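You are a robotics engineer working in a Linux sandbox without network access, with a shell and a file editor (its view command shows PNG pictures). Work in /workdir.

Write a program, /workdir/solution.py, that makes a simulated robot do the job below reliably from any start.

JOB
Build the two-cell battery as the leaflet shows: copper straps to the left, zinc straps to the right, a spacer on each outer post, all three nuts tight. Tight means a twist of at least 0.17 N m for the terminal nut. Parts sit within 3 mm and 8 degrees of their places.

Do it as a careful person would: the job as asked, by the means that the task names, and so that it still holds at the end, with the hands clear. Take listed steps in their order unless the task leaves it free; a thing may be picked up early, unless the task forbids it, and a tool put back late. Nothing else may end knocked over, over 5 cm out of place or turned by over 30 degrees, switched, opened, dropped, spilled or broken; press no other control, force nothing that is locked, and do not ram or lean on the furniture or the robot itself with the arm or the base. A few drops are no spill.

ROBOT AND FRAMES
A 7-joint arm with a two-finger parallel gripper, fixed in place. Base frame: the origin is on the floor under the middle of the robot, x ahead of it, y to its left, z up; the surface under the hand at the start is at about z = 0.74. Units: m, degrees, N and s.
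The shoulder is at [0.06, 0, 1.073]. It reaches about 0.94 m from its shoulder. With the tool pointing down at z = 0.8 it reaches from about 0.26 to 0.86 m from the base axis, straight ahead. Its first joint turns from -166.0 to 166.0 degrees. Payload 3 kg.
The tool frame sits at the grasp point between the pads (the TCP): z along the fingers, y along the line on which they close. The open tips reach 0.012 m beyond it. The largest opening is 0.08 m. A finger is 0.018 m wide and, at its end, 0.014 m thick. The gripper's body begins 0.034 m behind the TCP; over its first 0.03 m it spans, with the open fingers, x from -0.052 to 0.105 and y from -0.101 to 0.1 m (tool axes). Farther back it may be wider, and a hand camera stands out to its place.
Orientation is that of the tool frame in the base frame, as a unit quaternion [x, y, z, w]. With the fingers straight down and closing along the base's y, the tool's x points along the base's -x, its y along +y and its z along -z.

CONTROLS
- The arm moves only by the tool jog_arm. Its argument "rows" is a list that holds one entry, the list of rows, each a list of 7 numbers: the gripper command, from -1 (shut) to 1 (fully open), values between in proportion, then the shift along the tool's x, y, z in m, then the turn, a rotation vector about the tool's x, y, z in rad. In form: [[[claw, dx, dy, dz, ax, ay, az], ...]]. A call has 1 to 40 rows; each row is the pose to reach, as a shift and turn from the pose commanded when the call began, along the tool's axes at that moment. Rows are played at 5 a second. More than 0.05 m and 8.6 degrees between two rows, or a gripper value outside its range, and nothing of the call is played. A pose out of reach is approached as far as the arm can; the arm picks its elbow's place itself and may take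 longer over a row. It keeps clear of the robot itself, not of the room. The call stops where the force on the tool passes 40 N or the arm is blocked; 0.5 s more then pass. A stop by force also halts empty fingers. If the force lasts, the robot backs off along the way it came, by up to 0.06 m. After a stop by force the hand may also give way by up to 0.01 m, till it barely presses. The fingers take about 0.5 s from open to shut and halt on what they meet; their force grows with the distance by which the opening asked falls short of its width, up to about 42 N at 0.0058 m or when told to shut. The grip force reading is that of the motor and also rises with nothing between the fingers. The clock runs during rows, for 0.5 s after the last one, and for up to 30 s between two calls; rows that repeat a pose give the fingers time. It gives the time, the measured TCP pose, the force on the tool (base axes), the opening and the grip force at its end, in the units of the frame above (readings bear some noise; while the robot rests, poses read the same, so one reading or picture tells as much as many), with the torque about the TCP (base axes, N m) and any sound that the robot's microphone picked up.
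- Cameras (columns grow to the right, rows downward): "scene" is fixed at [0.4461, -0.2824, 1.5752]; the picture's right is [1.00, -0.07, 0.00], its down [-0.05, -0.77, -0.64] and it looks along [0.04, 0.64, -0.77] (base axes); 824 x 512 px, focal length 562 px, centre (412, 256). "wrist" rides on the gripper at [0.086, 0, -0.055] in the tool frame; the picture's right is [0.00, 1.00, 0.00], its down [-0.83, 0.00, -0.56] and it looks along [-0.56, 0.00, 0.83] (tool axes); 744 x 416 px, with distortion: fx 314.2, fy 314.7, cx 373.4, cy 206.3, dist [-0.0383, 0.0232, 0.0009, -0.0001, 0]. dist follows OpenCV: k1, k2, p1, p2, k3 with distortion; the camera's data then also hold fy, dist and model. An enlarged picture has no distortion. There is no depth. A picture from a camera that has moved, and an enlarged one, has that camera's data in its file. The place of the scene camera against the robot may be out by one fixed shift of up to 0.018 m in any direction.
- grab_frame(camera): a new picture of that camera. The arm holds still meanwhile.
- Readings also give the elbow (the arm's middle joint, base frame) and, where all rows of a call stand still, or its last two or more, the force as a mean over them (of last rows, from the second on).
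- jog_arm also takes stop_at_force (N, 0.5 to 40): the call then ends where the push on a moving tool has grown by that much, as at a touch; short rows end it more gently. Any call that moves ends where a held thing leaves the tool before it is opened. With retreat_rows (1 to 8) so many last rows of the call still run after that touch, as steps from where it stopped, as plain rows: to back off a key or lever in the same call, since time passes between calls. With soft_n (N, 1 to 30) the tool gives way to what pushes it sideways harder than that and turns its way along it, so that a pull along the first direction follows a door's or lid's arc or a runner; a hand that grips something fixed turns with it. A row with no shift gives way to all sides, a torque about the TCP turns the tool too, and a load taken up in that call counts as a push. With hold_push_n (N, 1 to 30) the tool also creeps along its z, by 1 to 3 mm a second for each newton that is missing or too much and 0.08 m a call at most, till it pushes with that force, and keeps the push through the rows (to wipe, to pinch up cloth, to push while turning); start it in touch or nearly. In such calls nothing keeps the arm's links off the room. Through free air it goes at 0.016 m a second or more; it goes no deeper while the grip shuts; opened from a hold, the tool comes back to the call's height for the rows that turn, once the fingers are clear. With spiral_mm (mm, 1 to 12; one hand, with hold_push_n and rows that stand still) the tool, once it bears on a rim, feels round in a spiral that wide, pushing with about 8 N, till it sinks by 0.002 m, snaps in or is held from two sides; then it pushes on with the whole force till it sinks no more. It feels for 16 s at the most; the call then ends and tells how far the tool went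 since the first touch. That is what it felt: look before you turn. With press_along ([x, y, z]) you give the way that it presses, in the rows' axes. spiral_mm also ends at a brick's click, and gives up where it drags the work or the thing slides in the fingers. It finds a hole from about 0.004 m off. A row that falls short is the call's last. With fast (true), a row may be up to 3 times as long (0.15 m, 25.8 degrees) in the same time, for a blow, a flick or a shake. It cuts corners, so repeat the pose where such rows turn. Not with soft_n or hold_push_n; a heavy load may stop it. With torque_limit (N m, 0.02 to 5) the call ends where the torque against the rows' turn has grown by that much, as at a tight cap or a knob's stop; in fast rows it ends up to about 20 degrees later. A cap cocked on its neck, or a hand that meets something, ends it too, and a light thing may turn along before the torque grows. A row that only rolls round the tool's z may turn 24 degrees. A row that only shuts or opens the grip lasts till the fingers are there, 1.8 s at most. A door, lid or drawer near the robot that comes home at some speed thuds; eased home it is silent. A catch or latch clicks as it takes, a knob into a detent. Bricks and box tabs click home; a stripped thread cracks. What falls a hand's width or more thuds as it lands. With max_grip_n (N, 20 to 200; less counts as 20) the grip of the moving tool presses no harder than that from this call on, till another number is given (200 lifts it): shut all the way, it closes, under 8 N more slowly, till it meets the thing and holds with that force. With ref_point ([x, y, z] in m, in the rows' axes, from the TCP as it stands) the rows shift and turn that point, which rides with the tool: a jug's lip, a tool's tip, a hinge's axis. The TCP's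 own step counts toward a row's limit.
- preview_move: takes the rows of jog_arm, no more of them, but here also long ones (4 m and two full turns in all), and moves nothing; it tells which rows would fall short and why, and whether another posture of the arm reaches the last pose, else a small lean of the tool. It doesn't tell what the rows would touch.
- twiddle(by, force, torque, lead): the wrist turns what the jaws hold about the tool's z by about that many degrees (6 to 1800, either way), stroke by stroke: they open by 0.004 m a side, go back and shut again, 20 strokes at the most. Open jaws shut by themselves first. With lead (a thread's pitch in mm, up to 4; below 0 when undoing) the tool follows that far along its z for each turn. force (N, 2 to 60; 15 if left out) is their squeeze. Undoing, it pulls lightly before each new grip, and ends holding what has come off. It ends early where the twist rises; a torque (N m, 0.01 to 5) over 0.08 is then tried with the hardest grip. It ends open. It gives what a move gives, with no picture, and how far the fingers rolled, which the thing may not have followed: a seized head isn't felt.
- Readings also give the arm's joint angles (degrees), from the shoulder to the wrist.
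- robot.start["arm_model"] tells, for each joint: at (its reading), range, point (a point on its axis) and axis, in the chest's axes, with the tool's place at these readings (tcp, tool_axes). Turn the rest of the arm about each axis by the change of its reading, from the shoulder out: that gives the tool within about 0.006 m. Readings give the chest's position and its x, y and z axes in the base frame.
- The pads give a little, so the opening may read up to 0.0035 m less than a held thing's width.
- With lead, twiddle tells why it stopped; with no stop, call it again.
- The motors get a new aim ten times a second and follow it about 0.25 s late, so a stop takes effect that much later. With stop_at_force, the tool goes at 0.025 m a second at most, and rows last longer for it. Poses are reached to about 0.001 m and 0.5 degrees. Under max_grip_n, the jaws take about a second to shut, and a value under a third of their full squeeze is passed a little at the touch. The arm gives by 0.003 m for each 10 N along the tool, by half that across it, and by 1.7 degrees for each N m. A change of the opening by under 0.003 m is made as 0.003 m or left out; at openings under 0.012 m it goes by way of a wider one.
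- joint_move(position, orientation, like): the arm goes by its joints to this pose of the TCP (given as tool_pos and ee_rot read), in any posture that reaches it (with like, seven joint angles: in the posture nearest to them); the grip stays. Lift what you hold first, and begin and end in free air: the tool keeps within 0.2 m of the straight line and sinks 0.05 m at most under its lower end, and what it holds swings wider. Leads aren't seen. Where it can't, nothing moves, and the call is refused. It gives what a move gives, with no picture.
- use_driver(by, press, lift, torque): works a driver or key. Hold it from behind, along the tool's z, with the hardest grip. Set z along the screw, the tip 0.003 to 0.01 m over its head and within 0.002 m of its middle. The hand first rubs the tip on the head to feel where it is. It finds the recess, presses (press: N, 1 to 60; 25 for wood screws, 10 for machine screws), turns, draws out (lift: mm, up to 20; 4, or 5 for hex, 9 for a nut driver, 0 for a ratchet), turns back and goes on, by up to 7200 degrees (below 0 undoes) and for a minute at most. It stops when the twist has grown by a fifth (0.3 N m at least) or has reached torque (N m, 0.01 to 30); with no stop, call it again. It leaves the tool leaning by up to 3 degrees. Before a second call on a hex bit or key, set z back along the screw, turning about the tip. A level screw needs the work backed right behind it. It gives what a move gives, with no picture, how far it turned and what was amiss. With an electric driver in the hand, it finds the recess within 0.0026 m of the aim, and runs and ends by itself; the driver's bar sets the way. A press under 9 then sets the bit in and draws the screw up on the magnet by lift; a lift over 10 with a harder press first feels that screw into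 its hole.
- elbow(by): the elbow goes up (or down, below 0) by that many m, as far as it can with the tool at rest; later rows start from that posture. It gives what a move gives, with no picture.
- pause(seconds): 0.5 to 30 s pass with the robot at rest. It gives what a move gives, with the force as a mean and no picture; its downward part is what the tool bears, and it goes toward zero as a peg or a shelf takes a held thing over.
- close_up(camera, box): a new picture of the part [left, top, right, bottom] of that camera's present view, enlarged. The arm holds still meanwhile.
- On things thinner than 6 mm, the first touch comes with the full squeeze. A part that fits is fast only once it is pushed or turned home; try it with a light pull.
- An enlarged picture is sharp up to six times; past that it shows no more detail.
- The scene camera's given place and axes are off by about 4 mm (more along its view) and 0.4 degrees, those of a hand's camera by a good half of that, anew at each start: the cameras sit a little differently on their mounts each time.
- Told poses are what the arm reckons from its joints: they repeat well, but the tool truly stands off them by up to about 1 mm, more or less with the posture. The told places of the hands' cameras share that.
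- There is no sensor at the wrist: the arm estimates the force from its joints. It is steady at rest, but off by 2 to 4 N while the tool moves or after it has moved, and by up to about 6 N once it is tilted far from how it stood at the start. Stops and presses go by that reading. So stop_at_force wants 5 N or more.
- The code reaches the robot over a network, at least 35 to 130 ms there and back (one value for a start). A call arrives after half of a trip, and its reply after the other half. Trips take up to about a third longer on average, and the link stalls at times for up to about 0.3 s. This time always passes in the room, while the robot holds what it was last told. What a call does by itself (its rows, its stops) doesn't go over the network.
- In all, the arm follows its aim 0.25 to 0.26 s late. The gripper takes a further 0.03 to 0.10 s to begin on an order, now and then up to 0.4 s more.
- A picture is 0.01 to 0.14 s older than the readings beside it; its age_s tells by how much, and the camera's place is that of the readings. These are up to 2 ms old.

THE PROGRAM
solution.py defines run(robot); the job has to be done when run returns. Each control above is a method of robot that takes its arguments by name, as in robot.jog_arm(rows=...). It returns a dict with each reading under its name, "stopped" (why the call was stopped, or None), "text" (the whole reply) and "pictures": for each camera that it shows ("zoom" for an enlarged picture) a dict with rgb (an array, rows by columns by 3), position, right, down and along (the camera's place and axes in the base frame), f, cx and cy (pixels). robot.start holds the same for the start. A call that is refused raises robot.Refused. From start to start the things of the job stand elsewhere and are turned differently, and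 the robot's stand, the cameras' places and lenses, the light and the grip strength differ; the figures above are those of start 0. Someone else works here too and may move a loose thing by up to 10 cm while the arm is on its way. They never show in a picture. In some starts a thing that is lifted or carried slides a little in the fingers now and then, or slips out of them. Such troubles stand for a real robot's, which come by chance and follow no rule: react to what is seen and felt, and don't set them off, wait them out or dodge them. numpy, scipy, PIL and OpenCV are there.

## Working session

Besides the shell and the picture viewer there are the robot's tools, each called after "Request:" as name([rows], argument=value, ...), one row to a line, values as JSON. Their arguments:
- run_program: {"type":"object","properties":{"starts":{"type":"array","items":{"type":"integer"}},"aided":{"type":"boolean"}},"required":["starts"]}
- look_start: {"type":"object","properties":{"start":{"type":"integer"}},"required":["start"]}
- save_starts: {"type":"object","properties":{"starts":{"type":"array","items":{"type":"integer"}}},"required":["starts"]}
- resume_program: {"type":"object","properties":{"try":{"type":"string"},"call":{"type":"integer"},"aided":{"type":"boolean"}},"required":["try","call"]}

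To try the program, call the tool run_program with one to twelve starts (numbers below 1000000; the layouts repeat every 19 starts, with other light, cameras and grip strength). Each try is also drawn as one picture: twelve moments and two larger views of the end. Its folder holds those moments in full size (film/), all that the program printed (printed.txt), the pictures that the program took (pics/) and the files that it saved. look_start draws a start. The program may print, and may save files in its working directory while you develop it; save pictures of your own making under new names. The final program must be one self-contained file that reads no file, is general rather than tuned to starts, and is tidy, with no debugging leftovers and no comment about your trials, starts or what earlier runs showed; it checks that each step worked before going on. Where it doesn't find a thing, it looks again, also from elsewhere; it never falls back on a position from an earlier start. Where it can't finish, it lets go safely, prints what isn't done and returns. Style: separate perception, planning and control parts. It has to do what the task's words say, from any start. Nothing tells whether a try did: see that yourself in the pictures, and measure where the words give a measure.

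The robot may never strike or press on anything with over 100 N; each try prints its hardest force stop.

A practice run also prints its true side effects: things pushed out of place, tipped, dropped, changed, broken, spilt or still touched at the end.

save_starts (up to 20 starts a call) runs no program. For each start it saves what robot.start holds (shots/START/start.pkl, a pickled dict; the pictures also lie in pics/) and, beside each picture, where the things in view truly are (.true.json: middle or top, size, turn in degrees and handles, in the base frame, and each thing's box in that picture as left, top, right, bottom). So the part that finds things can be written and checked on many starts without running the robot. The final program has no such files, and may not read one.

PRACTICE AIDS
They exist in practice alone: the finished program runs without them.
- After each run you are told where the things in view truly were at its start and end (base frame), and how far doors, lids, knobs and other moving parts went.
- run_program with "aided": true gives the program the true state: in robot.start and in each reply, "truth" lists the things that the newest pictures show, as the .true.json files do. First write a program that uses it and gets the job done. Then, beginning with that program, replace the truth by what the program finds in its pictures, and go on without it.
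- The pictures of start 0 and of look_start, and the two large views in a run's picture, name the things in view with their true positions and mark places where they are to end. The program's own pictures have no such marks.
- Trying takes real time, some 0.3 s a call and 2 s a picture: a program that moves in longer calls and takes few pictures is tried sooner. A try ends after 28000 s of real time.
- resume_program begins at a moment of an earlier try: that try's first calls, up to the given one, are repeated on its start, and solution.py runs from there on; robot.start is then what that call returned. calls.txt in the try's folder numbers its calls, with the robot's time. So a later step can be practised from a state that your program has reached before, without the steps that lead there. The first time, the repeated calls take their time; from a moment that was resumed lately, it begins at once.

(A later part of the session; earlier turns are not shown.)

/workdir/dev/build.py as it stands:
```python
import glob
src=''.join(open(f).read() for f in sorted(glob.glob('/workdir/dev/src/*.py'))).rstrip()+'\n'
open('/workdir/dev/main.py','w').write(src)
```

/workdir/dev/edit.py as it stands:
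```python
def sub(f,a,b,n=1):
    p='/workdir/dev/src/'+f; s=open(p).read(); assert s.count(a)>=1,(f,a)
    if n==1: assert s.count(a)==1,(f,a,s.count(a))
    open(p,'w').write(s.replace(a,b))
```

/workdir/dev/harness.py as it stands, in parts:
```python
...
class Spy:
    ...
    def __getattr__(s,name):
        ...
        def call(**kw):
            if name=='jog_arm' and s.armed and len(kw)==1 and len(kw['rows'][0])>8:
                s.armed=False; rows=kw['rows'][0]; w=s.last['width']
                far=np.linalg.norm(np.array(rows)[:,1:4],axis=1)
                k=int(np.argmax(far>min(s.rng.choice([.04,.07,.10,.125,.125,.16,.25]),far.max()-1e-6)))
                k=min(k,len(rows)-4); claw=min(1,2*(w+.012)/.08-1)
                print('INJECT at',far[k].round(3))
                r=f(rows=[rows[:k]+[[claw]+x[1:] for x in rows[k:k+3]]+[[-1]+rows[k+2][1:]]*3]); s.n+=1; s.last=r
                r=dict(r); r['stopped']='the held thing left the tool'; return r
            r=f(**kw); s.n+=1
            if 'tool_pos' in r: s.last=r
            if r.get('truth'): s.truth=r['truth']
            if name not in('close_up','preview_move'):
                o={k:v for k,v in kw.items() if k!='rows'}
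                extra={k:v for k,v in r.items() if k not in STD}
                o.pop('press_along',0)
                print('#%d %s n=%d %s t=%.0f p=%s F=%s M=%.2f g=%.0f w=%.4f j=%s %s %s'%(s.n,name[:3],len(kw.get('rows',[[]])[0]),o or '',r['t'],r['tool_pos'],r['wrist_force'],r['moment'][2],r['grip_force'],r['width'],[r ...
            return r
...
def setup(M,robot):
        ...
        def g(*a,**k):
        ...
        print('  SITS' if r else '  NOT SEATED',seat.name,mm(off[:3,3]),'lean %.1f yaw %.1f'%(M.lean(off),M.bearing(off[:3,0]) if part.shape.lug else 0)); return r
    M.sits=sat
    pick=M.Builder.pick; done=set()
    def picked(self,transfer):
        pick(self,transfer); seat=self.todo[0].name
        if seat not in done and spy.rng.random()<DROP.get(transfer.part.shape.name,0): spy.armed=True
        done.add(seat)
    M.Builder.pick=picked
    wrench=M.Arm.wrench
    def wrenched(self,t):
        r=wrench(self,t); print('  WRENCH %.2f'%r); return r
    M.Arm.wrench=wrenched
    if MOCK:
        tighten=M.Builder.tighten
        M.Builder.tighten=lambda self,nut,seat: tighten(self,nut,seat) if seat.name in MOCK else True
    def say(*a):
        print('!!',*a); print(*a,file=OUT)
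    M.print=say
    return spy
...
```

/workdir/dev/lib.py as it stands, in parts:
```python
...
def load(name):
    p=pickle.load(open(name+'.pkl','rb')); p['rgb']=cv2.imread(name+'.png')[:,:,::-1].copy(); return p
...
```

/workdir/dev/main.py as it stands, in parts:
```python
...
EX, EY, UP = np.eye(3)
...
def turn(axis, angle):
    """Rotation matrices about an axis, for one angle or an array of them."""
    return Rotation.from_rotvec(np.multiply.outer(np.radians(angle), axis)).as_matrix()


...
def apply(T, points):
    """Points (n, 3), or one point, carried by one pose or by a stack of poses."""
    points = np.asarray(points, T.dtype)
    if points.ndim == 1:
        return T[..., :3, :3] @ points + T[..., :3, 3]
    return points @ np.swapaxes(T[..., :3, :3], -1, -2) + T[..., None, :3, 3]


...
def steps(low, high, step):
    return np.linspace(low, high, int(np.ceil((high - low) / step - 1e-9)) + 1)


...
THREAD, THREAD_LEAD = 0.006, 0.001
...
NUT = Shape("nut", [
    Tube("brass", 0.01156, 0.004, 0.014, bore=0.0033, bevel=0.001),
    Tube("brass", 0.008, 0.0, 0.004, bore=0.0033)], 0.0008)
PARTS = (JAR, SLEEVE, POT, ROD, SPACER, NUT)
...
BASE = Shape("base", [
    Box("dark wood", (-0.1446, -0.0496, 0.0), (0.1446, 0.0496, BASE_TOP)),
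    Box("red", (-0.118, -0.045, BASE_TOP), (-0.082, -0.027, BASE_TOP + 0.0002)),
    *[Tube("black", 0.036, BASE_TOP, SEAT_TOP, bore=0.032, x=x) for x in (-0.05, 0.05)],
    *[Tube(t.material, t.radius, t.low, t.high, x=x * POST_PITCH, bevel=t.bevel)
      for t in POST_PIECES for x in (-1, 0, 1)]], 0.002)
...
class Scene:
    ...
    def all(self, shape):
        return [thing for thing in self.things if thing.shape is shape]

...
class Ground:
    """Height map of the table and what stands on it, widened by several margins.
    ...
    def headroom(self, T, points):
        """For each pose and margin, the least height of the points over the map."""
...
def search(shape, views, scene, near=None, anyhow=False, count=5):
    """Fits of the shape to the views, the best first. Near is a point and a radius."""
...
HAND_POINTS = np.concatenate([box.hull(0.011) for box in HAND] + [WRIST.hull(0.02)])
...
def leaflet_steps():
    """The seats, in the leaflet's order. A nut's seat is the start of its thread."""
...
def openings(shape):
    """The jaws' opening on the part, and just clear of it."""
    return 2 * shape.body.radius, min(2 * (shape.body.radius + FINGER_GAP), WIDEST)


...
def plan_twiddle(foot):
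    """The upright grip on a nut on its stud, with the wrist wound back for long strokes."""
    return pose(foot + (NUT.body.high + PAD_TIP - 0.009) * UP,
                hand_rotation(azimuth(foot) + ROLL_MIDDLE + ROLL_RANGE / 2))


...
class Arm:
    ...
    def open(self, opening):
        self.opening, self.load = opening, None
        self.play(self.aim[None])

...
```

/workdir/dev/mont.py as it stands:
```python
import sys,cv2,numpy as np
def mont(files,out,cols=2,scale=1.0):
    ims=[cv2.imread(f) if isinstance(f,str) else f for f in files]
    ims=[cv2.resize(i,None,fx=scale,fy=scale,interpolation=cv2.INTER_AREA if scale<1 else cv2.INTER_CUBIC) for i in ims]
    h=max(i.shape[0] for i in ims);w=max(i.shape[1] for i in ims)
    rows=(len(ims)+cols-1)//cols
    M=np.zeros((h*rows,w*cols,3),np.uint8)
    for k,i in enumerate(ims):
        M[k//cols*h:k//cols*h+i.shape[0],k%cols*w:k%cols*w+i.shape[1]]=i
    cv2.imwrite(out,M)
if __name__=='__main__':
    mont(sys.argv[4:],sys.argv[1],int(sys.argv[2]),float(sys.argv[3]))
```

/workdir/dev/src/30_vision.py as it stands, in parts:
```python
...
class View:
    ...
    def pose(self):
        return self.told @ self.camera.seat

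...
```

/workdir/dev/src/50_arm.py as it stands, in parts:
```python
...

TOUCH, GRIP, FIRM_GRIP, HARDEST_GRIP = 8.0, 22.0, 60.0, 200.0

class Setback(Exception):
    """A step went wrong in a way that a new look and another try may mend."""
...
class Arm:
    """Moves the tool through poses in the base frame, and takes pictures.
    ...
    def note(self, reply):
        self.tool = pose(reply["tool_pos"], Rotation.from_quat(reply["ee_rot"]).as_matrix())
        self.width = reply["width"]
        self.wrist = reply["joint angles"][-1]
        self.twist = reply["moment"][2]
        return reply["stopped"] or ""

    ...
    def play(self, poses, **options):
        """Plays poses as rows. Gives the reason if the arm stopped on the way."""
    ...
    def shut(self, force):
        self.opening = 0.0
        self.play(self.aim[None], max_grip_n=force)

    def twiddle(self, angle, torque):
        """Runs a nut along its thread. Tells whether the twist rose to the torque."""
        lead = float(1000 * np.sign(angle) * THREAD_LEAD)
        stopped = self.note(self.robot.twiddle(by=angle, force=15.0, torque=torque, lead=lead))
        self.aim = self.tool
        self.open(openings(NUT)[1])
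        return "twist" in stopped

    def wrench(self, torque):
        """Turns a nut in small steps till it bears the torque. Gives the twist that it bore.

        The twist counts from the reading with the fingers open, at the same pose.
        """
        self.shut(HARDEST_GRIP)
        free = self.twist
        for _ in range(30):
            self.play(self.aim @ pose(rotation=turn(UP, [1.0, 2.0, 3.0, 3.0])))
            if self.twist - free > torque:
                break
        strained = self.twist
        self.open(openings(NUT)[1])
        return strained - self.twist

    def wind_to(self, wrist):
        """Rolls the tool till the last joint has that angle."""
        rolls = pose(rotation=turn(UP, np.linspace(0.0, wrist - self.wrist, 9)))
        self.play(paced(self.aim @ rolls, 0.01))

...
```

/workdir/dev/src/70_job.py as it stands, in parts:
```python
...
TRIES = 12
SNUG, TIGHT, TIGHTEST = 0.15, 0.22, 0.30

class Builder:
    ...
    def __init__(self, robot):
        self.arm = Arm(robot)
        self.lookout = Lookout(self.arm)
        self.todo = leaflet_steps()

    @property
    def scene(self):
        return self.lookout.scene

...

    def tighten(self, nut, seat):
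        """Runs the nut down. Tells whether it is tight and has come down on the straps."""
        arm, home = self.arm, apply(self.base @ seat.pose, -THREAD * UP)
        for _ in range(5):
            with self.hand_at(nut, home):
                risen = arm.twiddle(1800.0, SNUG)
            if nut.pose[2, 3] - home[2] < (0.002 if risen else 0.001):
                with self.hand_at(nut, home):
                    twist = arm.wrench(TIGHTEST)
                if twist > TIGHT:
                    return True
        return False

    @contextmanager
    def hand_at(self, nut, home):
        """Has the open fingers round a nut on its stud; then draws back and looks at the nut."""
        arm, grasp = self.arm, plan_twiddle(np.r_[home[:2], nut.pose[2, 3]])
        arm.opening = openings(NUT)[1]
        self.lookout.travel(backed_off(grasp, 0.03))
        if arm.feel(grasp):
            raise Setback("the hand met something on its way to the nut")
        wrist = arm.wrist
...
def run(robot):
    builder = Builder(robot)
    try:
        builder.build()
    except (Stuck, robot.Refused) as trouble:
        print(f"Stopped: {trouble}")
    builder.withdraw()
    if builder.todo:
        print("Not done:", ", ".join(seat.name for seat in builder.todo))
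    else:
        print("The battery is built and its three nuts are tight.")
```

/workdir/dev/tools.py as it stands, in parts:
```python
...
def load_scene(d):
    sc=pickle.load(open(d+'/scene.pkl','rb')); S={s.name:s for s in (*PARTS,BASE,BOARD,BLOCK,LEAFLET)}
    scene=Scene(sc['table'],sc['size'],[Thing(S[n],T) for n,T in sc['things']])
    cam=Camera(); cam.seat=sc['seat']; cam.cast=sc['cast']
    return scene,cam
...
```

```bash
cd /workdir; grep -h -E " twi " runs/013*/log.txt runs/014*/log.txt | sed -e 's/ p=.* M=/ M=/' -e 's/ j=\[[^]]*\]//' | cut -c1-420 | awk '{k=$0; sub(/^#[0-9]+ /,"",k); print k}' | head -40
```

```text
twi n=0 {'by': 1800.0, 'force': 15.0, 'torque': 0.26, 'lead': 1.0} t=598 p=[0.4938, 0.3807, 0.8703] F=[0.2, 0.8, 0.6] w=0.0351  {'fingers rolled': 1160.0, 'strokes': 7}
twi n=0 {'by': 1800.0, 'force': 15.0, 'torque': 0.26, 'lead': 1.0} t=678 p=[0.4939, 0.3805, 0.8669] F=[0.2, -1.3, 2.2] w=0.0351  {'fingers rolled': 1160.0, 'strokes': 7}
twi n=0 {'by': 1800.0, 'force': 15.0, 'torque': 0.26, 'lead': 1.0} t=751 p=[0.4934, 0.3804, 0.8676] F=[1.0, -0.1, 1.9] w=0.0351 STOP the twist at the wrist rose to the torque asked for {'fingers rolled': 682.0, 'strokes': 6}
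twi n=0 {'by': 1800.0, 'force': 15.0, 'torque': 0.26, 'lead': 1.0} t=862 p=[0.5644, 0.3095, 0.8698] F=[1.1, -0.3, 1.4] w=0.0351  {'fingers rolled': 1160.0, 'strokes': 7}
twi n=0 {'by': 1800.0, 'force': 15.0, 'torque': 0.26, 'lead': 1.0} t=950 p=[0.5643, 0.3092, 0.8668] F=[-0.2, -0.1, 1.1] w=0.0348  {'fingers rolled': 1127.0, 'strokes': 8}
twi n=0 {'by': 1800.0, 'force': 15.0, 'torque': 0.26, 'lead': 1.0} t=1037 p=[0.5645, 0.3097, 0.8678] F=[0.7, 0.1, 1.8] w=0.0351  {'fingers rolled': 1160.0, 'strokes': 7}
twi n=0 {'by': 1800.0, 'force': 15.0, 'torque': 0.26, 'lead': 1.0} t=1114 p=[0.5644, 0.3093, 0.8674] F=[-1.1, 0.1, 1.1] w=0.0348  {'fingers rolled': 980.0, 'strokes': 6}
twi n=0 {'by': 1800.0, 'force': 15.0, 'torque': 0.26, 'lead': 1.0} t=1199 p=[0.5642, 0.3093, 0.8679] F=[0.2, -0.2, 1.5] w=0.0351  {'fingers rolled': 1160.0, 'strokes': 7}
twi n=0 {'by': 1800.0, 'force': 15.0, 'torque': 0.26, 'lead': 1.0} t=1281 p=[0.5646, 0.3103, 0.868] F=[-0.7, -0.9, 1.0] w=0.0351  {'fingers rolled': 800.0, 'strokes': 7}
twi n=0 {'by': 1800.0, 'force': 15.0, 'torque': 0.26, 'lead': 1.0} t=1342 p=[0.5648, 0.3094, 0.868] F=[0.5, -0.2, 1.1] w=0.0348 STOP the twist at the wrist rose to the torque asked for {'fingers rolled': 520.0, 'strokes': 5}
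twi n=0 {'by': 1800.0, 'force': 15.0, 'torque': 0.26, 'lead': 1.0} t=1450 p=[0.6349, 0.2384, 0.8709] F=[0.8, 0.5, 1.2] w=0.0354  {'fingers rolled': 1150.0, 'strokes': 7}
twi n=0 {'by': 1800.0, 'force': 15.0, 'torque': 0.26, 'lead': 1.0} t=1528 p=[0.6352, 0.2391, 0.8677] F=[0.2, 0.0, 1.9] w=0.0342  {'fingers rolled': 1150.0, 'strokes': 7}
twi n=0 {'by': 1800.0, 'force': 15.0, 'torque': 0.26, 'lead': 1.0} t=1610 p=[0.6352, 0.2387, 0.8673] F=[0.5, -0.2, 1.4] w=0.0351  {'fingers rolled': 926.0, 'strokes': 7}
twi n=0 {'by': 1800.0, 'force': 15.0, 'torque': 0.26, 'lead': 1.0} t=1676 p=[0.6346, 0.2389, 0.8682] F=[1.0, 0.2, 1.9] w=0.0348 STOP the twist at the wrist rose to the torque asked for {'fingers rolled': 675.0, 'strokes': 6}
twi n=0 {'by': 1800.0, 'force': 15.0, 'torque': 0.26, 'lead': 1.0} t=548 p=[0.4229, 0.5214, 0.8713] F=[1.1, -1.1, -1.9] w=0.0351  {'fingers rolled': 1150.0, 'strokes': 7}
twi n=0 {'by': 1800.0, 'force': 15.0, 'torque': 0.26, 'lead': 1.0} t=633 p=[0.4223, 0.522, 0.8684] F=[0.4, -0.2, -2.5] w=0.0348 STOP the twist at the wrist rose to the torque asked for {'fingers rolled': 1025.0, 'strokes': 8}
twi n=0 {'by': 1800.0, 'force': 15.0, 'torque': 0.26, 'lead': 1.0} t=752 p=[0.4934, 0.4513, 0.8716] F=[-1.1, 1.1, -1.5] w=0.0351  {'fingers rolled': 1150.0, 'strokes': 7}
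twi n=0 {'by': 1800.0, 'force': 15.0, 'torque': 0.26, 'lead': 1.0} t=837 p=[0.4933, 0.4513, 0.8683] F=[0.9, 0.4, -0.3] w=0.0348 STOP the twist at the wrist rose to the torque asked for {'fingers rolled': 1052.0, 'strokes': 8}
twi n=0 {'by': 1800.0, 'force': 15.0, 'torque': 0.26, 'lead': 1.0} t=951 p=[0.5641, 0.3806, 0.8715] F=[2.0, 0.6, -0.6] w=0.0351  {'fingers rolled': 1150.0, 'strokes': 7}
twi n=0 {'by': 1800.0, 'force': 15.0, 'torque': 0.26, 'lead': 1.0} t=1031 p=[0.564, 0.3806, 0.8679] F=[1.1, 0.6, -0.9] w=0.0351  {'fingers rolled': 1150.0, 'strokes': 7}
twi n=0 {'by': 1800.0, 'force': 15.0, 'torque': 0.26, 'lead': 1.0} t=1086 p=[0.5641, 0.3808, 0.8666] F=[1.9, 1.8, -2.0] w=0.0351 STOP the twist at the wrist rose to the torque asked for {'fingers rolled': 467.0, 'strokes': 5}
twi n=0 {'by': 1800.0, 'force': 15.0, 'torque': 0.26, 'lead': 1.0} t=592 p=[0.5287, 0.5572, 0.8707] F=[-0.7, 1.1, 0.5] w=0.0350  {'fingers rolled': 1130.0, 'strokes': 7}
twi n=0 {'by': 1800.0, 'force': 15.0, 'torque': 0.26, 'lead': 1.0} t=671 p=[0.5285, 0.5582, 0.8687] F=[0.0, -1.8, 3.8] w=0.0350  {'fingers rolled': 1140.0, 'strokes': 7}
twi n=0 {'by': 1800.0, 'force': 15.0, 'torque': 0.26, 'lead': 1.0} t=746 p=[0.529, 0.5566, 0.8677] F=[0.0, 1.0, 0.7] w=0.0347  {'fingers rolled': 960.0, 'strokes': 6}
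twi n=0 {'by': 1800.0, 'force': 15.0, 'torque': 0.26, 'lead': 1.0} t=827 p=[0.5284, 0.5571, 0.8695] F=[1.4, -0.4, 3.1] w=0.0357 STOP the twist at the wrist rose to the torque asked for {'fingers rolled': 842.0, 'strokes': 7}
twi n=0 {'by': 1800.0, 'force': 15.0, 'torque': 0.26, 'lead': 1.0} t=937 p=[0.5994, 0.4865, 0.8704] F=[-0.4, 1.3, 1.1] w=0.0350  {'fingers rolled': 1140.0, 'strokes': 7}
twi n=0 {'by': 1800.0, 'force': 15.0, 'torque': 0.26, 'lead': 1.0} t=1015 p=[0.5994, 0.4854, 0.8675] F=[-1.3, -0.3, -1.5] w=0.0354  {'fingers rolled': 1140.0, 'strokes': 7}
twi n=0 {'by': 1800.0, 'force': 15.0, 'torque': 0.26, 'lead': 1.0} t=1106 p=[0.5993, 0.4876, 0.8665] F=[-0.6, -1.5, 2.0] w=0.0354  {'fingers rolled': 1140.0, 'strokes': 8}
twi n=0 {'by': 1800.0, 'force': 15.0, 'torque': 0.26, 'lead': 1.0} t=1183 p=[0.5997, 0.4857, 0.8669] F=[-1.4, -1.7, 1.9] w=0.0354  {'fingers rolled': 960.0, 'strokes': 6}
twi n=0 {'by': 1800.0, 'force': 15.0, 'torque': 0.26, 'lead': 1.0} t=1264 p=[0.5995, 0.4865, 0.8678] F=[-1.2, 0.3, 1.2] w=0.0350 STOP the twist at the wrist rose to the torque asked for {'fingers rolled': 562.0, 'strokes': 8}
twi n=0 {'by': 1800.0, 'force': 15.0, 'torque': 0.26, 'lead': 1.0} t=1372 p=[0.6702, 0.4159, 0.8701] F=[0.3, -1.1, 1.6] w=0.0354  {'fingers rolled': 1130.0, 'strokes': 7}
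twi n=0 {'by': 1800.0, 'force': 15.0, 'torque': 0.26, 'lead': 1.0} t=1459 p=[0.6696, 0.4158, 0.8679] F=[1.6, 1.3, 0.3] w=0.0350 STOP the twist at the wrist rose to the torque asked for {'fingers rolled': 1085.0, 'strokes': 8}
twi n=0 {'by': 1800.0, 'force': 15.0, 'torque': 0.26, 'lead': 1.0} t=778 p=[0.4938, 0.4514, 0.8714] F=[-1.4, 0.1, 0.8] w=0.0350  {'fingers rolled': 1150.0, 'strokes': 7}
twi n=0 {'by': 1800.0, 'force': 15.0, 'torque': 0.26, 'lead': 1.0} t=865 p=[0.494, 0.4512, 0.8673] F=[-1.4, -0.3, -0.4] w=0.0348 STOP the twist at the wrist rose to the torque asked for {'fingers rolled': 1053.0, 'strokes': 8}
twi n=0 {'by': 1800.0, 'force': 15.0, 'torque': 0.26, 'lead': 1.0} t=977 p=[0.564, 0.3808, 0.8703] F=[-1.7, -0.5, 0.8] w=0.0354  {'fingers rolled': 1150.0, 'strokes': 7}
twi n=0 {'by': 1800.0, 'force': 15.0, 'torque': 0.26, 'lead': 1.0} t=1063 p=[0.5648, 0.3804, 0.8673] F=[-3.3, -0.2, 0.0] w=0.0348 STOP the twist at the wrist rose to the torque asked for {'fingers rolled': 1061.0, 'strokes': 8}
twi n=0 {'by': 1800.0, 'force': 15.0, 'torque': 0.26, 'lead': 1.0} t=1237 p=[0.6352, 0.3099, 0.8709] F=[-0.6, -0.4, 3.7] w=0.0351  {'fingers rolled': 1150.0, 'strokes': 7}
twi n=0 {'by': 1800.0, 'force': 15.0, 'torque': 0.26, 'lead': 1.0} t=1326 p=[0.636, 0.3093, 0.8694] F=[-1.6, 0.5, -0.8] w=0.0351  {'fingers rolled': 1092.0, 'strokes': 8}
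twi n=0 {'by': 1800.0, 'force': 15.0, 'torque': 0.26, 'lead': 1.0} t=1418 p=[0.6353, 0.31, 0.8678] F=[-2.3, -1.7, -0.4] w=0.0350 STOP the twist at the wrist rose to the torque asked for {'fingers rolled': 873.0, 'strokes': 8}
twi n=0 {'by': 1800.0, 'force': 15.0, 'torque': 0.26, 'lead': 1.0} t=592 p=[0.4232, 0.5925, 0.8715] F=[0.9, 0.7, 0.2] w=0.0351  {'fingers rolled': 1140.0, 'strokes': 7}
```

```bash
cd /workdir; for r in runs/014*; do echo -n "$r: "; grep -E "max_grip_n': (60|200)" $r/log.txt | sed -E "s/.*max_grip_n': ([0-9]+).* g=([0-9]+) w=([0-9.]+).*/\1:\2/" | sort | uniq -c | tr '\n' ' '; echo; done; for s in shots/*; do python - <<E
import pickle,re
d=pickle.load(open('$s/start.pkl','rb'))
m=re.search(r'up to about (\d+) N',d.get('text',''))
print('$s'.split('/')[-1],m and m.group(1),end='; ')
E
done; cat dev/tools.py; cat /tmp/f1.py
```

```text
runs/014_start10: 
runs/014_start2: 
runs/014_start3:       1 200:23       8 200:24       6 60:24       2 60:25 
runs/014_start4:       5 200:35      19 60:35       1 60:36 
runs/014_start6:       2 60:22 
runs/014_start8:      22 200:21       1 200:22       8 60:21       1 60:22 
0 None; 1 None; 10 None; 11 None; 12 None; 13 None; 14 None; 15 None; 16 None; 17 None; 18 None; 19 None; 2 None; 20 None; 24 None; 26 None; 28 None; 3 None; 37 None; 4 None; 43 None; 5 None; 56 None; 6 None; 7 None; 8 None; 9 None; import sys,pickle,cv2,numpy as np,glob,time
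sys.path.insert(0,'/workdir/dev')
import build
import main as M
from main import *
from mont import mont
np.set_printoptions(precision=4,suppress=True,linewidth=160)
def fingers_of(T,w):
    out=[]
    for s in(1,-1):
        for lo,hi in(((-.0095,0,-.008),(.0095,.0145,.0125)),):
            out.append(apply(T,grid([lo[0],hi[0]],s*(w/2+np.array([lo[1],hi[1]])),[lo[2],hi[2]])))
        out.append(apply(T,np.r_[grid([-.0105,.0105],s*(w/2+np.array([.005,.017])),[-.004]),grid([-.012,.012],s*(w/2+np.array([.008,.030])),[-.035])]))
    return out
def lv(name,cam):
    p=pickle.load(open(name+'.pkl','rb')); p['rgb']=cv2.imread(name+'.png')[:,:,::-1].copy()
    T=pose(p['tp'],p['tR']); v=View(p,cam,fingers_of(T,p['w'])); v.truth=p['truth']; v.tool=T; v.w=p['w']; return v
def draw(v,items,mask=True,gain=1.0):
    im=np.clip(v.rgb[:,:,::-1]*gain,0,255).astype(np.uint8).copy()
    if mask:
        cs,_=cv2.findContours(np.isfinite(v.cover).astype(np.uint8),0,1); cv2.drawContours(im,cs,-1,(255,0,255),1)
    for shape,T in items:
        P,t,_=visible_edges(shape,T,v,())
        for u,w in v.project(P)[0]: cv2.circle(im,(int(round(u)),int(round(w))),0 if v.f<400 else 1,(0,255,0),-1)
    return im
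NAMES={'battery jar':JAR,'copper sleeve':SLEEVE,'porous pot':POT,'zinc rod':ROD,'spacer washer':SPACER,'terminal nut':NUT,'parts board':BOARD,'rod block':BLOCK}
def true_pose(t):
    s=NAMES[t['name']]; c=np.array(t['centre']); y=t['yaw']; c[2]=t['foot_top_z'][0]
    if s is SLEEVE: c=c+.01725*heading(y); y+=180
    if s is ROD: c=c-.026*heading(y)
    return s,pose(c,turn(UP,y))
BASES={1:(.492,.451,-45),14:(.494,.523,-45),9:(.564,.379,-45),7:(.344,-.458,-135)}
KEY={'jar':'battery jar','sleeve':'copper sleeve','pot':'porous pot','rod':'zinc rod','washer':'spacer washer','nut':'terminal nut'}
def centre_truth(v,name):
    return min((t for t in v.truth if t['name']==name),key=lambda t:np.linalg.norm(v.project(np.array(t['centre']))[0]-[v.width/2,v.height/2]))
def calibrated(s,pre='cal'):
    cam=Camera(); x,y,a=BASES[s]; B=pose([x,y,.74],turn(UP,a))
    vs=[lv(f'/workdir/runs/009_start{s}/{pre}{k}',cam) for k in range(3)]
    for _ in range(2): B=calibrate(cam,B,vs)
    return cam,B,vs
def load_scene(d):
    sc=pickle.load(open(d+'/scene.pkl','rb')); S={s.name:s for s in (*PARTS,BASE,BOARD,BLOCK,LEAFLET)}
    scene=Scene(sc['table'],sc['size'],[Thing(S[n],T) for n,T in sc['things']])
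    cam=Camera(); cam.seat=sc['seat']; cam.cast=sc['cast']
    return scene,cam
def all_truth(d,n=10):
    tr={}
    for f in sorted(glob.glob(d+'/v*.pkl'))[:n]:
        for t in pickle.load(open(f,'rb'))['truth'] or []:
            tr[(t['name'],tuple(np.round(t['centre'],2)))]=t
    return list(tr.values())
SHAPES={s.name:s for s in (*PARTS,BASE,BOARD,BLOCK,LEAFLET,POST)}
def rv(d,name):
    p=pickle.load(open(f'{d}/{name}.pkl','rb')); cam=Camera(); cam.seat=p['seat']; cam.cast=p['cast']
    p['rgb']=cv2.imread(f'{d}/{name}.png')[:,:,::-1].copy(); T=pose(p['tp'],p['tR'])
    corners=[grid(*zip(np.add(b.low,-.0007),np.add(b.high,.0007))) for b in fingers(p['w'],p['w'])]
    v=View(p,cam,[apply(T,c) for c in corners]); v.truth=p['truth']; v.tool=T; v.w=p['w']; v.name=name; return v
def fits_of(d,name):
    return [dict(kind=k,shape=SHAPES[s],guess=g,pose=T,q=q,seen=se,others=[(SHAPES[n],P) for n,P in o]) for k,s,vs,g,T,q,se,o in pickle.load(open(d+'/fits.pkl','rb')) if name in vs]
def overlay(v,items,scale=2,gain=1.0,size=(760,560)):
    k=min(size[0]/v.width,size[1]/v.height)
    im=cv2.resize(np.clip(v.rgb[:,:,::-1]*gain,0,255).astype(np.uint8),None,fx=k,fy=k,interpolation=cv2.INTER_CUBIC)
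    for it,col in zip(items,[(0,255,0),(255,255,0),(0,0,255),(255,0,255)]*9):
        P,t,_=visible_edges(it[0],it[1],v,it[2] if len(it)>2 else ())
        for u,w in (v.project(P)[0]+.5)*k-.5: cv2.circle(im,(int(round(u)),int(round(w))),1,col,-1)
    cv2.putText(im,v.name,(5,18),0,.6,(255,255,255),1)
    out=np.zeros((size[1],size[0],3),np.uint8); out[:im.shape[0],:im.shape[1]]=im[:size[1],:size[0]]; return out
def sheet(ims,cols=2,out='/tmp/m.png'):
    ims=ims+[np.zeros_like(ims[0])]*(-len(ims)%cols)
    cv2.imwrite(out,np.vstack([np.hstack(ims[k:k+cols]) for k in range(0,len(ims),cols)]))
import sys; sys.path.insert(0,'/workdir/dev')
from tools import *
import re
TN={v:k for k,v in NAMES.items()}
def flipped(shape,T):
    return T@pose(2*shape.middle,turn(EX,180.))
want=SHAPES[sys.argv[1]]
for r in sys.argv[2:]:
    d='/workdir/runs/'+r; n=0
    for k,s,vs,g,T,q,se,o in pickle.load(open(d+'/fits.pkl','rb')):
        if k!='locate' or s!=want.name or len(vs)!=1: continue
        v=rv(d,vs[0])
        if v.f<400 or apply(T,want.middle)[2]>.83: continue
        oth=[(SHAPES[a],P) for a,P in o]
        t=min([t for t in v.truth if t['name']==TN[want]],key=lambda t:np.linalg.norm(apply(T,want.middle)-t['centre']),default=None)
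        if t is None: continue
        if t['tilt']==0:
            n+=1
            if n>3: continue
        a=locate(want,T,[v],oth); b=locate(want,flipped(want,T),[v],oth)
        low=lambda f:1000*(apply(f.pose,want.hull)[:,2].min()-.74)
        print(r,vs[0],'true tilt',t['tilt'],' as fit: l%.0f q%.2f e%.0f low %.1f | flipped l%.0f q%.2f e%.0f low %.1f'%(lean(a.pose),a.quality,a.evidence,low(a),lean(b.pose),b.quality,b.evidence,low(b)))
```

```bash
cd /workdir/dev; python - <<'E'
from edit import sub
import re
s=open('src/50_arm.py').read()
a=s.index('    def wrench(self, torque):'); b=s.index('    def wind_to(')
s=s[:a]+'''    def wrench(self):
        """Turns a nut on with a hard grip, till the fingers slide round it.

        A weaker hand slides sooner and gains less with each stroke, so it takes more of them.
        """
        rolls = self.aim @ pose(rotation=turn(UP, steps(0.0, 200.0, 8.0)))
        for done in itertools.count(1):
            self.shut(WRENCH_GRIP)
            strokes = 3 if self.squeeze > WRENCH_GRIP - 2.0 else 10
            stopped = self.play(rolls)
            self.open(openings(NUT)[1])
            if stopped or self.play(rolls[::-1]):
                raise Setback("the hand met something while it turned the nut")
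            if done >= strokes:
                return

'''+s[b:]
open('src/50_arm.py','w').write(s)
sub('50_arm.py','        self.twist = reply["moment"][2]\n','        self.squeeze = reply["grip_force"]\n')
sub('50_arm.py','TOUCH, GRIP, FIRM_GRIP, HARDEST_GRIP = 8.0, 22.0, 60.0, 200.0','TOUCH, GRIP, WRENCH_GRIP, FIRM_GRIP = 8.0, 22.0, 32.0, 60.0')
s=open('src/70_job.py').read()
a=s.index('    def tighten(self'); b=s.index('    @contextmanager')
s=s[:a]+'''    def run_down(self, nut, home):
        """Runs a nut down its stud. Tells whether it has come down on the straps."""
        for _ in range(4):
            with self.hand_at(nut, home):
                snug = self.arm.twiddle(1800.0, SNUG)
            if nut.pose[2, 3] - home[2] < (0.002 if snug else 0.001):
                return True
        return False

    def tighten(self, nut, seat):
        """Runs a nut down, wrenches it and tries its twist. Tells whether it is home."""
        home = apply(self.base @ seat.pose, -THREAD * UP)
        if not self.run_down(nut, home):
            return False
        for _ in range(3):
            with self.hand_at(nut, home):
                self.arm.wrench()
                tight = self.arm.twiddle(720.0, TIGHT)
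            if tight:
                return True
        self.doubts.append(f"the {seat.name} could not be felt to be tight")
        return True

'''+s[b:]
open('src/70_job.py','w').write(s)
sub('70_job.py','SNUG, TIGHT, TIGHTEST = 0.15, 0.22, 0.30','SNUG, TIGHT = 0.15, 0.19')
sub('70_job.py','        self.todo = leaflet_steps()\n','        self.todo = leaflet_steps()\n        self.doubts = []\n')
sub('70_job.py','''    if builder.todo:
        print("Not done:", ", ".join(seat.name for seat in builder.todo))
    else:''','''    if builder.todo or builder.doubts:
        print("Not done:", ", ".join(builder.doubts + [seat.name for seat in builder.todo]))
    else:''')
s=open('harness.py').read()
a=s.index('    wrench=M.Arm.wrench'); b=s.index('    if MOCK:')
s=s[:a]+s[b:]
s=s.replace("[.04,.07,.10,.125,.125,.16,.25]","[.03,.05,.07,.09,.11,.12]")
open('harness.py','w').write(s)
E
python build.py; python - <<'E'
import sys; sys.path.insert(0,'/workdir/dev')
from tools import *
for d in sorted(glob.glob('/workdir/runs/01[034]_*')):
    try: scene,cam=load_scene(d)
    except Exception as e: print(d,e); continue
    base=scene.all(BASE)[0]; g=Ground(scene,[t for t in scene.things if t.shape in PARTS]); out=[]
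    for x in(-.1,0,.1):
        G=plan_twiddle(apply(base.pose,[x,0,.11]))
        R=G@pose(rotation=turn(UP,steps(0,240,8)))
        h=g.headroom(R,HAND_POINTS)
        out.append((h.min(0)>0).sum())
    print(d[-12:],out)
E
```

```text
/010_start19 [np.int64(5), np.int64(5), np.int64(5)]
/010_start21 [np.int64(5), np.int64(5), np.int64(5)]
/010_start22 [np.int64(5), np.int64(5), np.int64(5)]
/010_start23 [np.int64(5), np.int64(5), np.int64(5)]
/workdir/runs/010_start24 [Errno 2] No such file or directory: '/workdir/runs/010_start24/scene.pkl'
/010_start25 [np.int64(5), np.int64(5), np.int64(5)]
/010_start27 [np.int64(5), np.int64(5), np.int64(5)]
/010_start29 [np.int64(5), np.int64(5), np.int64(5)]
/013_start38 [np.int64(5), np.int64(5), np.int64(5)]
/013_start39 [np.int64(5), np.int64(5), np.int64(5)]
/013_start43 [np.int64(5), np.int64(5), np.int64(5)]
/013_start47 [np.int64(5), np.int64(5), np.int64(5)]
/013_start50 [np.int64(5), np.int64(5), np.int64(5)]
/013_start56 [np.int64(5), np.int64(5), np.int64(5)]
/014_start10 [np.int64(5), np.int64(5), np.int64(5)]
s/014_start2 [np.int64(5), np.int64(5), np.int64(5)]
s/014_start3 [np.int64(5), np.int64(5), np.int64(5)]
s/014_start4 [np.int64(5), np.int64(5), np.int64(5)]
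s/014_start6 [np.int64(5), np.int64(5), np.int64(5)]
s/014_start8 [np.int64(5), np.int64(5), np.int64(5)]
```

```bash
cd /workdir; cat > dev/stub.py <<'E'
import sys; sys.path.insert(0,'/workdir/dev')
import harness, main
harness.DROP={}
harness.MOCK=None
def run(robot): harness.run(main,robot)
E
cp dev/stub.py solution.py; cat dev/nuts.py
```

```text
import sys,re,pickle,numpy as np
for r in sys.argv[1:]:
    d='/workdir/runs/'+r; L=open(d+'/log.txt').read().split('\n'); out=[]
    for i,l in enumerate(L):
        if l.startswith('== ') and ' nut' in l: out.append('\n  '+l[3:9])
        if ' twi ' in l:
            p=np.array(eval(re.search(r'p=(\[.*?\])',l).group(1)))
            v=next((re.search(r'look (v\d+)',x).group(1) for x in L[i:] if ' look ' in x),None)
            tr=[t for t in pickle.load(open(f'{d}/{v}.pkl','rb'))['truth'] or [] if t['name']=='terminal nut'] if v else []
            t=min(tr,key=lambda t:np.linalg.norm(p-t['centre'])) if tr else None
            out.append('%s/%s%s%s>%s'%(re.search(r"rolled': (-?\d+)",l).group(1),re.search(r"strokes': (\d+)",l).group(1),'!' if 'asked for' in l else '?' if 'STOP' in l else '','H' if 'heard' in l else '',t and '%d,%.0f'%(1000*t['foot_top_z'][0],t['yaw'])))
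    print(r,' '.join(out))
```

Request:
run_program(starts=[40,42,45,49,52,55], aided=true)

```text
start 40: the program ran to its end; ended at 419 s after 137 calls; force stops 0; side effects: cell jar broken; picture: runs/017_start40/film.png
truly, at the start (base frame, m): battery jar middle [0.191, 0.472, 0.769], turned 12.0 degrees; copper sleeve middle [0.402, 0.591, 0.785], turned -10.0 degrees; porous pot middle [0.525, 0.171, 0.781], turned 120.0 degrees; zinc rod middle [0.699, 0.228, 0.797], turned -47.0 degrees; spacer washer middle [0.474, 0.137, 0.758], turned -45.0 degrees; battery jar middle [0.276, 0.223, 0.769], turned -133.0 degrees; copper sleeve middle [0.264, 0.375, 0.785], turned 36.0 degrees; porous pot middle [0.579, 0.078, 0.781], turned -73.0 degrees; zinc rod middle [0.737, 0.264, 0.797], turned -47.0 degrees; spacer washer middle [0.509, 0.101, 0.758], turned -45.0 degrees; terminal nut middle [0.351, 0.327, 0.747], turned -33.0 degrees; terminal nut middle [0.299, 0.287, 0.747], turned -140.0 degrees; terminal nut middle [0.371, 0.135, 0.747], turned -72.0 degrees; parts board middle [0.438, 0.172, 0.748], turned -45.0 degrees; rod block middle [0.717, 0.247, 0.76], turned -47.0 degrees
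truly, at the end (base frame, m): battery jar middle [0.494, 0.31, 0.781], turned -153.0 degrees; copper sleeve middle [0.402, 0.591, 0.785], turned -10.0 degrees; porous pot middle [0.525, 0.171, 0.781], turned 120.0 degrees; zinc rod middle [0.699, 0.228, 0.797], turned -47.0 degrees; spacer washer middle [0.474, 0.137, 0.758], turned -45.0 degrees; copper sleeve middle [0.264, 0.375, 0.785], turned 36.0 degrees; porous pot middle [0.579, 0.078, 0.781], turned -73.0 degrees; zinc rod middle [0.737, 0.264, 0.797], turned -47.0 degrees; spacer washer middle [0.509, 0.101, 0.758], turned -45.0 degrees; terminal nut middle [0.351, 0.327, 0.747], turned -33.0 degrees; terminal nut middle [0.299, 0.287, 0.747], turned -140.0 degrees; terminal nut middle [0.371, 0.135, 0.747], turned -72.0 degrees; rod block middle [0.717, 0.247, 0.76], turned -47.0 degrees; leaflet middle [0.747, 0.506, 0.873], turned -51.0 degrees; parts board middle [0.438, 0.172, 0.748], turned -45.0 degrees
left jar: the part slipped out of the fingers
left jar: the jar is not where it should be
right jar: there is none that the hand can get at
right jar: the jar is not where it should be
right jar: the jar is not where it should be
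right jar: the jar is not where it should be
right jar: there is none that the hand can get at
right jar: there is none that the hand can get at
right jar: there is none that the hand can get at
right jar: there is none that the hand can get at
right jar: there is none that the hand can get at
right jar: there is none that the hand can get at
right jar: there is none that the hand can get at
right jar: there is none that the hand can get at
Stopped: the right jar did not work out
Not done: right jar, left copper sleeve, right copper sleeve, left porous pot, right porous pot, left spacer, right spacer, left zinc rod, right zinc rod, left nut, middle nut, right nut
real 603 cpu 159 s 1132 MB sim 419.1

start 42: the program ran to its end; ended at 412 s after 162 calls; force stops 0; side effects: none; picture: runs/017_start42/film.png
truly, at the start (base frame, m): battery jar middle [0.545, 0.6, 0.769], turned -121.0 degrees; copper sleeve middle [0.308, 0.706, 0.785], turned 94.0 degrees; porous pot middle [0.779, 0.419, 0.781], turned -122.0 degrees; zinc rod middle [0.694, 0.298, 0.797], turned -53.0 degrees; spacer washer middle [0.54, 0.29, 0.758], turned -44.0 degrees; battery jar middle [0.26, 0.549, 0.769], turned -156.0 degrees; copper sleeve middle [0.439, 0.688, 0.785], turned 50.0 degrees; porous pot middle [0.578, 0.112, 0.781], turned 173.0 degrees; zinc rod middle [0.736, 0.329, 0.797], turned -53.0 degrees; spacer washer middle [0.575, 0.255, 0.758], turned -44.0 degrees; terminal nut middle [0.36, 0.514, 0.747], turned -112.0 degrees; terminal nut middle [0.407, 0.476, 0.747], turned -3.0 degrees; terminal nut middle [0.482, 0.261, 0.747], turned -69.0 degrees
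truly, at the end (base frame, m): battery jar middle [0.6, 0.415, 0.781], turned -114.0 degrees; copper sleeve middle [0.516, 0.498, 0.801], turned -45.0 degrees; porous pot middle [0.779, 0.419, 0.781], turned -122.0 degrees; zinc rod middle [0.694, 0.298, 0.797], turned -53.0 degrees; spacer washer middle [0.54, 0.29, 0.758], turned -44.0 degrees; battery jar middle [0.529, 0.487, 0.781], turned -171.0 degrees; copper sleeve middle [0.297, 0.615, 0.759], turned 62.0 degrees; porous pot middle [0.578, 0.112, 0.781], turned 173.0 degrees; zinc rod middle [0.736, 0.329, 0.797], turned -53.0 degrees; spacer washer middle [0.575, 0.255, 0.758], turned -44.0 degrees; terminal nut middle [0.36, 0.514, 0.747], turned -112.0 degrees; terminal nut middle [0.407, 0.476, 0.747], turned -3.0 degrees; terminal nut middle [0.482, 0.261, 0.747], turned -69.0 degrees; parts board middle [0.504, 0.325, 0.748], turned -44.0 degrees; rod block middle [0.715, 0.314, 0.76], turned -53.0 degrees; leaflet middle [0.719, 0.748, 0.873], turned -53.0 degrees
truly, parts that move: lab balance side door slides from 0 (shut) to 108 (open) mm: 0 at the start, 0 to 0 on the way, 0 at the end
right jar: the part slipped out of the fingers
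right copper sleeve: the part slipped out of the fingers
right copper sleeve: there is none that the hand can get at
right copper sleeve: there is none that the hand can get at
right copper sleeve: there is none that the hand can get at
right copper sleeve: there is no clear way
right copper sleeve: there is none that the hand can get at
right copper sleeve: there is none that the hand can get at
right copper sleeve: there is none that the hand can get at
right copper sleeve: there is none that the hand can get at
right copper sleeve: there is none that the hand can get at
right copper sleeve: there is none that the hand can get at
right copper sleeve: there is none that the hand can get at
Stopped: the right copper sleeve did not work out
Not done: right copper sleeve, left porous pot, right porous pot, left spacer, right spacer, left zinc rod, right zinc rod, left nut, middle nut, right nut
real 576 cpu 104 s 340 MB sim 411.7

start 45: the program ran to its end; ended at 1301 s after 393 calls; force stops 0; side effects: none; picture: runs/017_start45/film.png
truly, at the start (base frame, m): battery jar middle [0.489, -0.427, 0.769], turned -1.0 degrees; copper sleeve middle [0.312, -0.25, 0.785], turned -96.0 degrees; porous pot middle [0.076, -0.645, 0.781], turned 122.0 degrees; zinc rod middle [0.335, -0.597, 0.797], turned -133.0 degrees; spacer washer middle [0.155, -0.448, 0.758], turned -134.0 degrees; battery jar middle [0.62, -0.293, 0.769], turned 81.0 degrees; copper sleeve middle [0.408, -0.163, 0.785], turned -53.0 degrees; porous pot middle [0.146, -0.369, 0.781], turned 146.0 degrees; zinc rod middle [0.372, -0.633, 0.797], turned -133.0 degrees; spacer washer middle [0.12, -0.484, 0.758], turned -134.0 degrees; terminal nut middle [0.241, -0.346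, 0.755], turned -168.0 degrees; terminal nut middle [0.251, -0.449, 0.747], turned -92.0 degrees; terminal nut middle [0.166, -0.527, 0.747], turned 18.0 degrees; parts board middle [0.19, -0.412, 0.748], turned -134.0 degrees; rod block middle [0.354, -0.614, 0.76], turned -133.0 degrees
truly, at the end (base frame, m): battery jar middle [0.31, -0.494, 0.781], turned 134.0 degrees; copper sleeve middle [0.392, -0.411, 0.801], turned -135.0 degrees; porous pot middle [0.31, -0.494, 0.797], turned -147.0 degrees; zinc rod middle [0.291, -0.513, 0.813], turned -135.0 degrees; spacer washer middle [0.274, -0.529, 0.844], turned -119.0 degrees; battery jar middle [0.381, -0.423, 0.781], turned 85.0 degrees; copper sleeve middle [0.322, -0.482, 0.801], turned -135.0 degrees; porous pot middle [0.381, -0.423, 0.797], turned -139.0 degrees; zinc rod middle [0.362, -0.441, 0.813], turned -136.0 degrees; spacer washer middle [0.416, -0.388, 0.848], turned -89.0 degrees; terminal nut middle [0.345, -0.458, 0.857], turned -156.0 degrees; terminal nut middle [0.274, -0.529, 0.857], turned -21.0 degrees; terminal nut middle [0.416, -0.387, 0.857], turned 54.0 degrees; rod block middle [0.354, -0.614, 0.76], turned -133.0 degrees; parts board middle [0.19, -0.412, 0.748], turned -134.0 degrees; leaflet middle [0.565, -0.686, 0.873], turned -128.0 degrees
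The battery is built and its three nuts are tight.
real 1545 cpu 57 s 386 MB sim 1301.3

start 49: the program ran to its end; ended at 479 s after 176 calls; force stops 0; side effects: none; picture: runs/017_start49/film.png
truly, at the start (base frame, m): battery jar middle [0.131, 0.623, 0.769], turned -26.0 degrees; copper sleeve middle [0.332, 0.617, 0.785], turned -62.0 degrees; porous pot middle [0.513, 0.323, 0.781], turned 121.0 degrees; zinc rod middle [0.703, 0.361, 0.797], turned -14.0 degrees; spacer washer middle [0.441, 0.292, 0.758], turned -42.0 degrees; battery jar middle [0.288, 0.475, 0.769], turned -84.0 degrees; copper sleeve middle [0.489, 0.544, 0.785], turned 66.0 degrees; porous pot middle [0.593, 0.238, 0.781], turned 34.0 degrees; zinc rod middle [0.716, 0.411, 0.797], turned -14.0 degrees; spacer washer middle [0.478, 0.258, 0.758], turned -42.0 degrees; terminal nut middle [0.194, 0.505, 0.747], turned 55.0 degrees; terminal nut middle [0.333, 0.297, 0.747], turned 83.0 degrees; terminal nut middle [0.467, 0.355, 0.747], turned -151.0 degrees
truly, at the end (base frame, m): battery jar middle [0.625, 0.094, 0.769], turned -110.0 degrees; copper sleeve middle [0.332, 0.617, 0.785], turned -62.0 degrees; porous pot middle [0.513, 0.323, 0.781], turned 121.0 degrees; zinc rod middle [0.703, 0.361, 0.797], turned -14.0 degrees; spacer washer middle [0.441, 0.292, 0.758], turned -42.0 degrees; battery jar middle [0.456, 0.475, 0.79], turned 59.0 degrees; copper sleeve middle [0.474, 0.551, 0.766], turned 112.0 degrees; porous pot middle [0.593, 0.238, 0.781], turned 34.0 degrees; zinc rod middle [0.716, 0.411, 0.797], turned -14.0 degrees; spacer washer middle [0.478, 0.258, 0.758], turned -42.0 degrees; terminal nut middle [0.194, 0.505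, 0.747], turned 55.0 degrees; terminal nut middle [0.333, 0.297, 0.747], turned 83.0 degrees; terminal nut middle [0.467, 0.355, 0.747], turned -151.0 degrees
truly, parts that move: lab balance tare button slides from 0 (shut) to 2 (open) mm: -0 at the start, -0 to -0 on the way, -0 at the end; lab balance side door slides from 0 (shut) to 108 (open) mm: 0 at the start, 0 to 0 on the way, 0 at the end
left jar: the part does not go down
left jar: the part does not go down
left jar: the part does not go down
left jar: the part does not go down
left jar: there is no clear way
left jar: there is no clear way
left jar: there is no clear way
left jar: there is no clear way
left jar: there is no clear way
left jar: there is no clear way
left jar: there is no clear way
left jar: there is no clear way
Stopped: the left jar did not work out
Not done: left jar, right jar, left copper sleeve, right copper sleeve, left porous pot, right porous pot, left spacer, right spacer, left zinc rod, right zinc rod, left nut, middle nut, right nut
real 687 cpu 122 s 1030 MB sim 478.7

start 52: the program ran to its end; ended at 1661 s after 508 calls; force stops 0; side effects: none; picture: runs/017_start52/film.png
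truly, at the start (base frame, m): battery jar middle [0.198, 0.681, 0.769], turned -39.0 degrees; copper sleeve middle [0.529, 0.699, 0.785], turned -160.0 degrees; porous pot middle [0.694, 0.571, 0.781], turned -80.0 degrees; zinc rod middle [0.711, 0.382, 0.797], turned -62.0 degrees; spacer washer middle [0.477, 0.352, 0.758], turned -52.0 degrees; battery jar middle [0.098, 0.63, 0.769], turned 84.0 degrees; copper sleeve middle [0.591, 0.589, 0.785], turned 2.0 degrees; porous pot middle [0.629, 0.253, 0.781], turned -127.0 degrees; zinc rod middle [0.757, 0.407, 0.797], turned -62.0 degrees; spacer washer middle [0.508, 0.313, 0.758], turned -52.0 degrees; terminal nut middle [0.277, 0.566, 0.747], turned 95.0 degrees; terminal nut middle [0.254, 0.474, 0.747], turned -130.0 degrees; terminal nut middle [0.318, 0.418, 0.747], turned -160.0 degrees
truly, at the end (base frame, m): battery jar middle [0.458, 0.557, 0.781], turned -54.0 degrees; copper sleeve middle [0.516, 0.499, 0.801], turned -45.0 degrees; porous pot middle [0.529, 0.486, 0.797], turned -7.0 degrees; zinc rod middle [0.476, 0.539, 0.813], turned -46.0 degrees; spacer washer middle [0.564, 0.451, 0.844], turned -7.0 degrees; battery jar middle [0.529, 0.486, 0.781], turned 115.0 degrees; copper sleeve middle [0.446, 0.569, 0.801], turned -45.0 degrees; porous pot middle [0.458, 0.556, 0.797], turned -68.0 degrees; zinc rod middle [0.548, 0.468, 0.813], turned -46.0 degrees; spacer washer middle [0.423, 0.593, 0.848], turned 8.0 degrees; terminal nut middle [0.493, 0.522, 0.857], turned 105.0 degrees; terminal nut middle [0.564, 0.451, 0.857], turned -130.0 degrees; terminal nut middle [0.423, 0.593, 0.857], turned -143.0 degrees; parts board middle [0.446, 0.391, 0.748], turned -52.0 degrees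; rod block middle [0.734, 0.396, 0.76], turned -62.0 degrees; leaflet middle [0.744, 0.736, 0.873], turned -42.0 degrees
The battery is built and its three nuts are tight.
real 2048 cpu 59 s 430 MB sim 1661.2

start 55: the program ran to its end; ended at 1703 s after 510 calls; force stops 0; side effects: none; picture: runs/017_start55/film.png
truly, at the start (base frame, m): battery jar middle [0.312, 0.754, 0.769], turned -111.0 degrees; copper sleeve middle [0.388, 0.569, 0.785], turned 161.0 degrees; porous pot middle [0.311, 0.498, 0.781], turned -85.0 degrees; zinc rod middle [0.778, 0.372, 0.797], turned -38.0 degrees; spacer washer middle [0.565, 0.329, 0.758], turned -42.0 degrees; battery jar middle [0.195, 0.606, 0.769], turned 13.0 degrees; copper sleeve middle [0.488, 0.745, 0.785], turned 91.0 degrees; porous pot middle [0.639, 0.191, 0.781], turned -89.0 degrees; zinc rod middle [0.81, 0.413, 0.797], turned -38.0 degrees; spacer washer middle [0.603, 0.295, 0.758], turned -42.0 degrees; terminal nut middle [0.434, 0.491, 0.747], turned 110.0 degrees; terminal nut middle [0.502, 0.372, 0.755], turned 148.0 degrees; terminal nut middle [0.395, 0.321, 0.747], turned -116.0 degrees
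truly, at the end (base frame, m): battery jar middle [0.564, 0.451, 0.781], turned -78.0 degrees; copper sleeve middle [0.481, 0.534, 0.801], turned -45.0 degrees; porous pot middle [0.494, 0.523, 0.797], turned -71.0 degrees; zinc rod middle [0.512, 0.504, 0.813], turned -46.0 degrees; spacer washer middle [0.599, 0.416, 0.844], turned 2.0 degrees; battery jar middle [0.493, 0.522, 0.781], turned 57.0 degrees; copper sleeve middle [0.552, 0.464, 0.801], turned -45.0 degrees; porous pot middle [0.564, 0.451, 0.797], turned -14.0 degrees; zinc rod middle [0.582, 0.433, 0.813], turned -46.0 degrees; spacer washer middle [0.458, 0.557, 0.848], turned 1.0 degrees; terminal nut middle [0.6, 0.416, 0.857], turned 174.0 degrees; terminal nut middle [0.529, 0.486, 0.857], turned -158.0 degrees; terminal nut middle [0.458, 0.557, 0.857], turned -123.0 degrees; parts board middle [0.528, 0.362, 0.748], turned -42.0 degrees; rod block middle [0.793, 0.393, 0.76], turned -38.0 degrees; leaflet middle [0.74, 0.725, 0.873], turned -44.0 degrees
truly, parts that move: lab balance tare button slides from 0 (shut) to 2 (open) mm: -0 at the start, -0 to -0 on the way, -0 at the end
The battery is built and its three nuts are tight.
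real 2104 cpu 67 s 350 MB sim 1702.6
```

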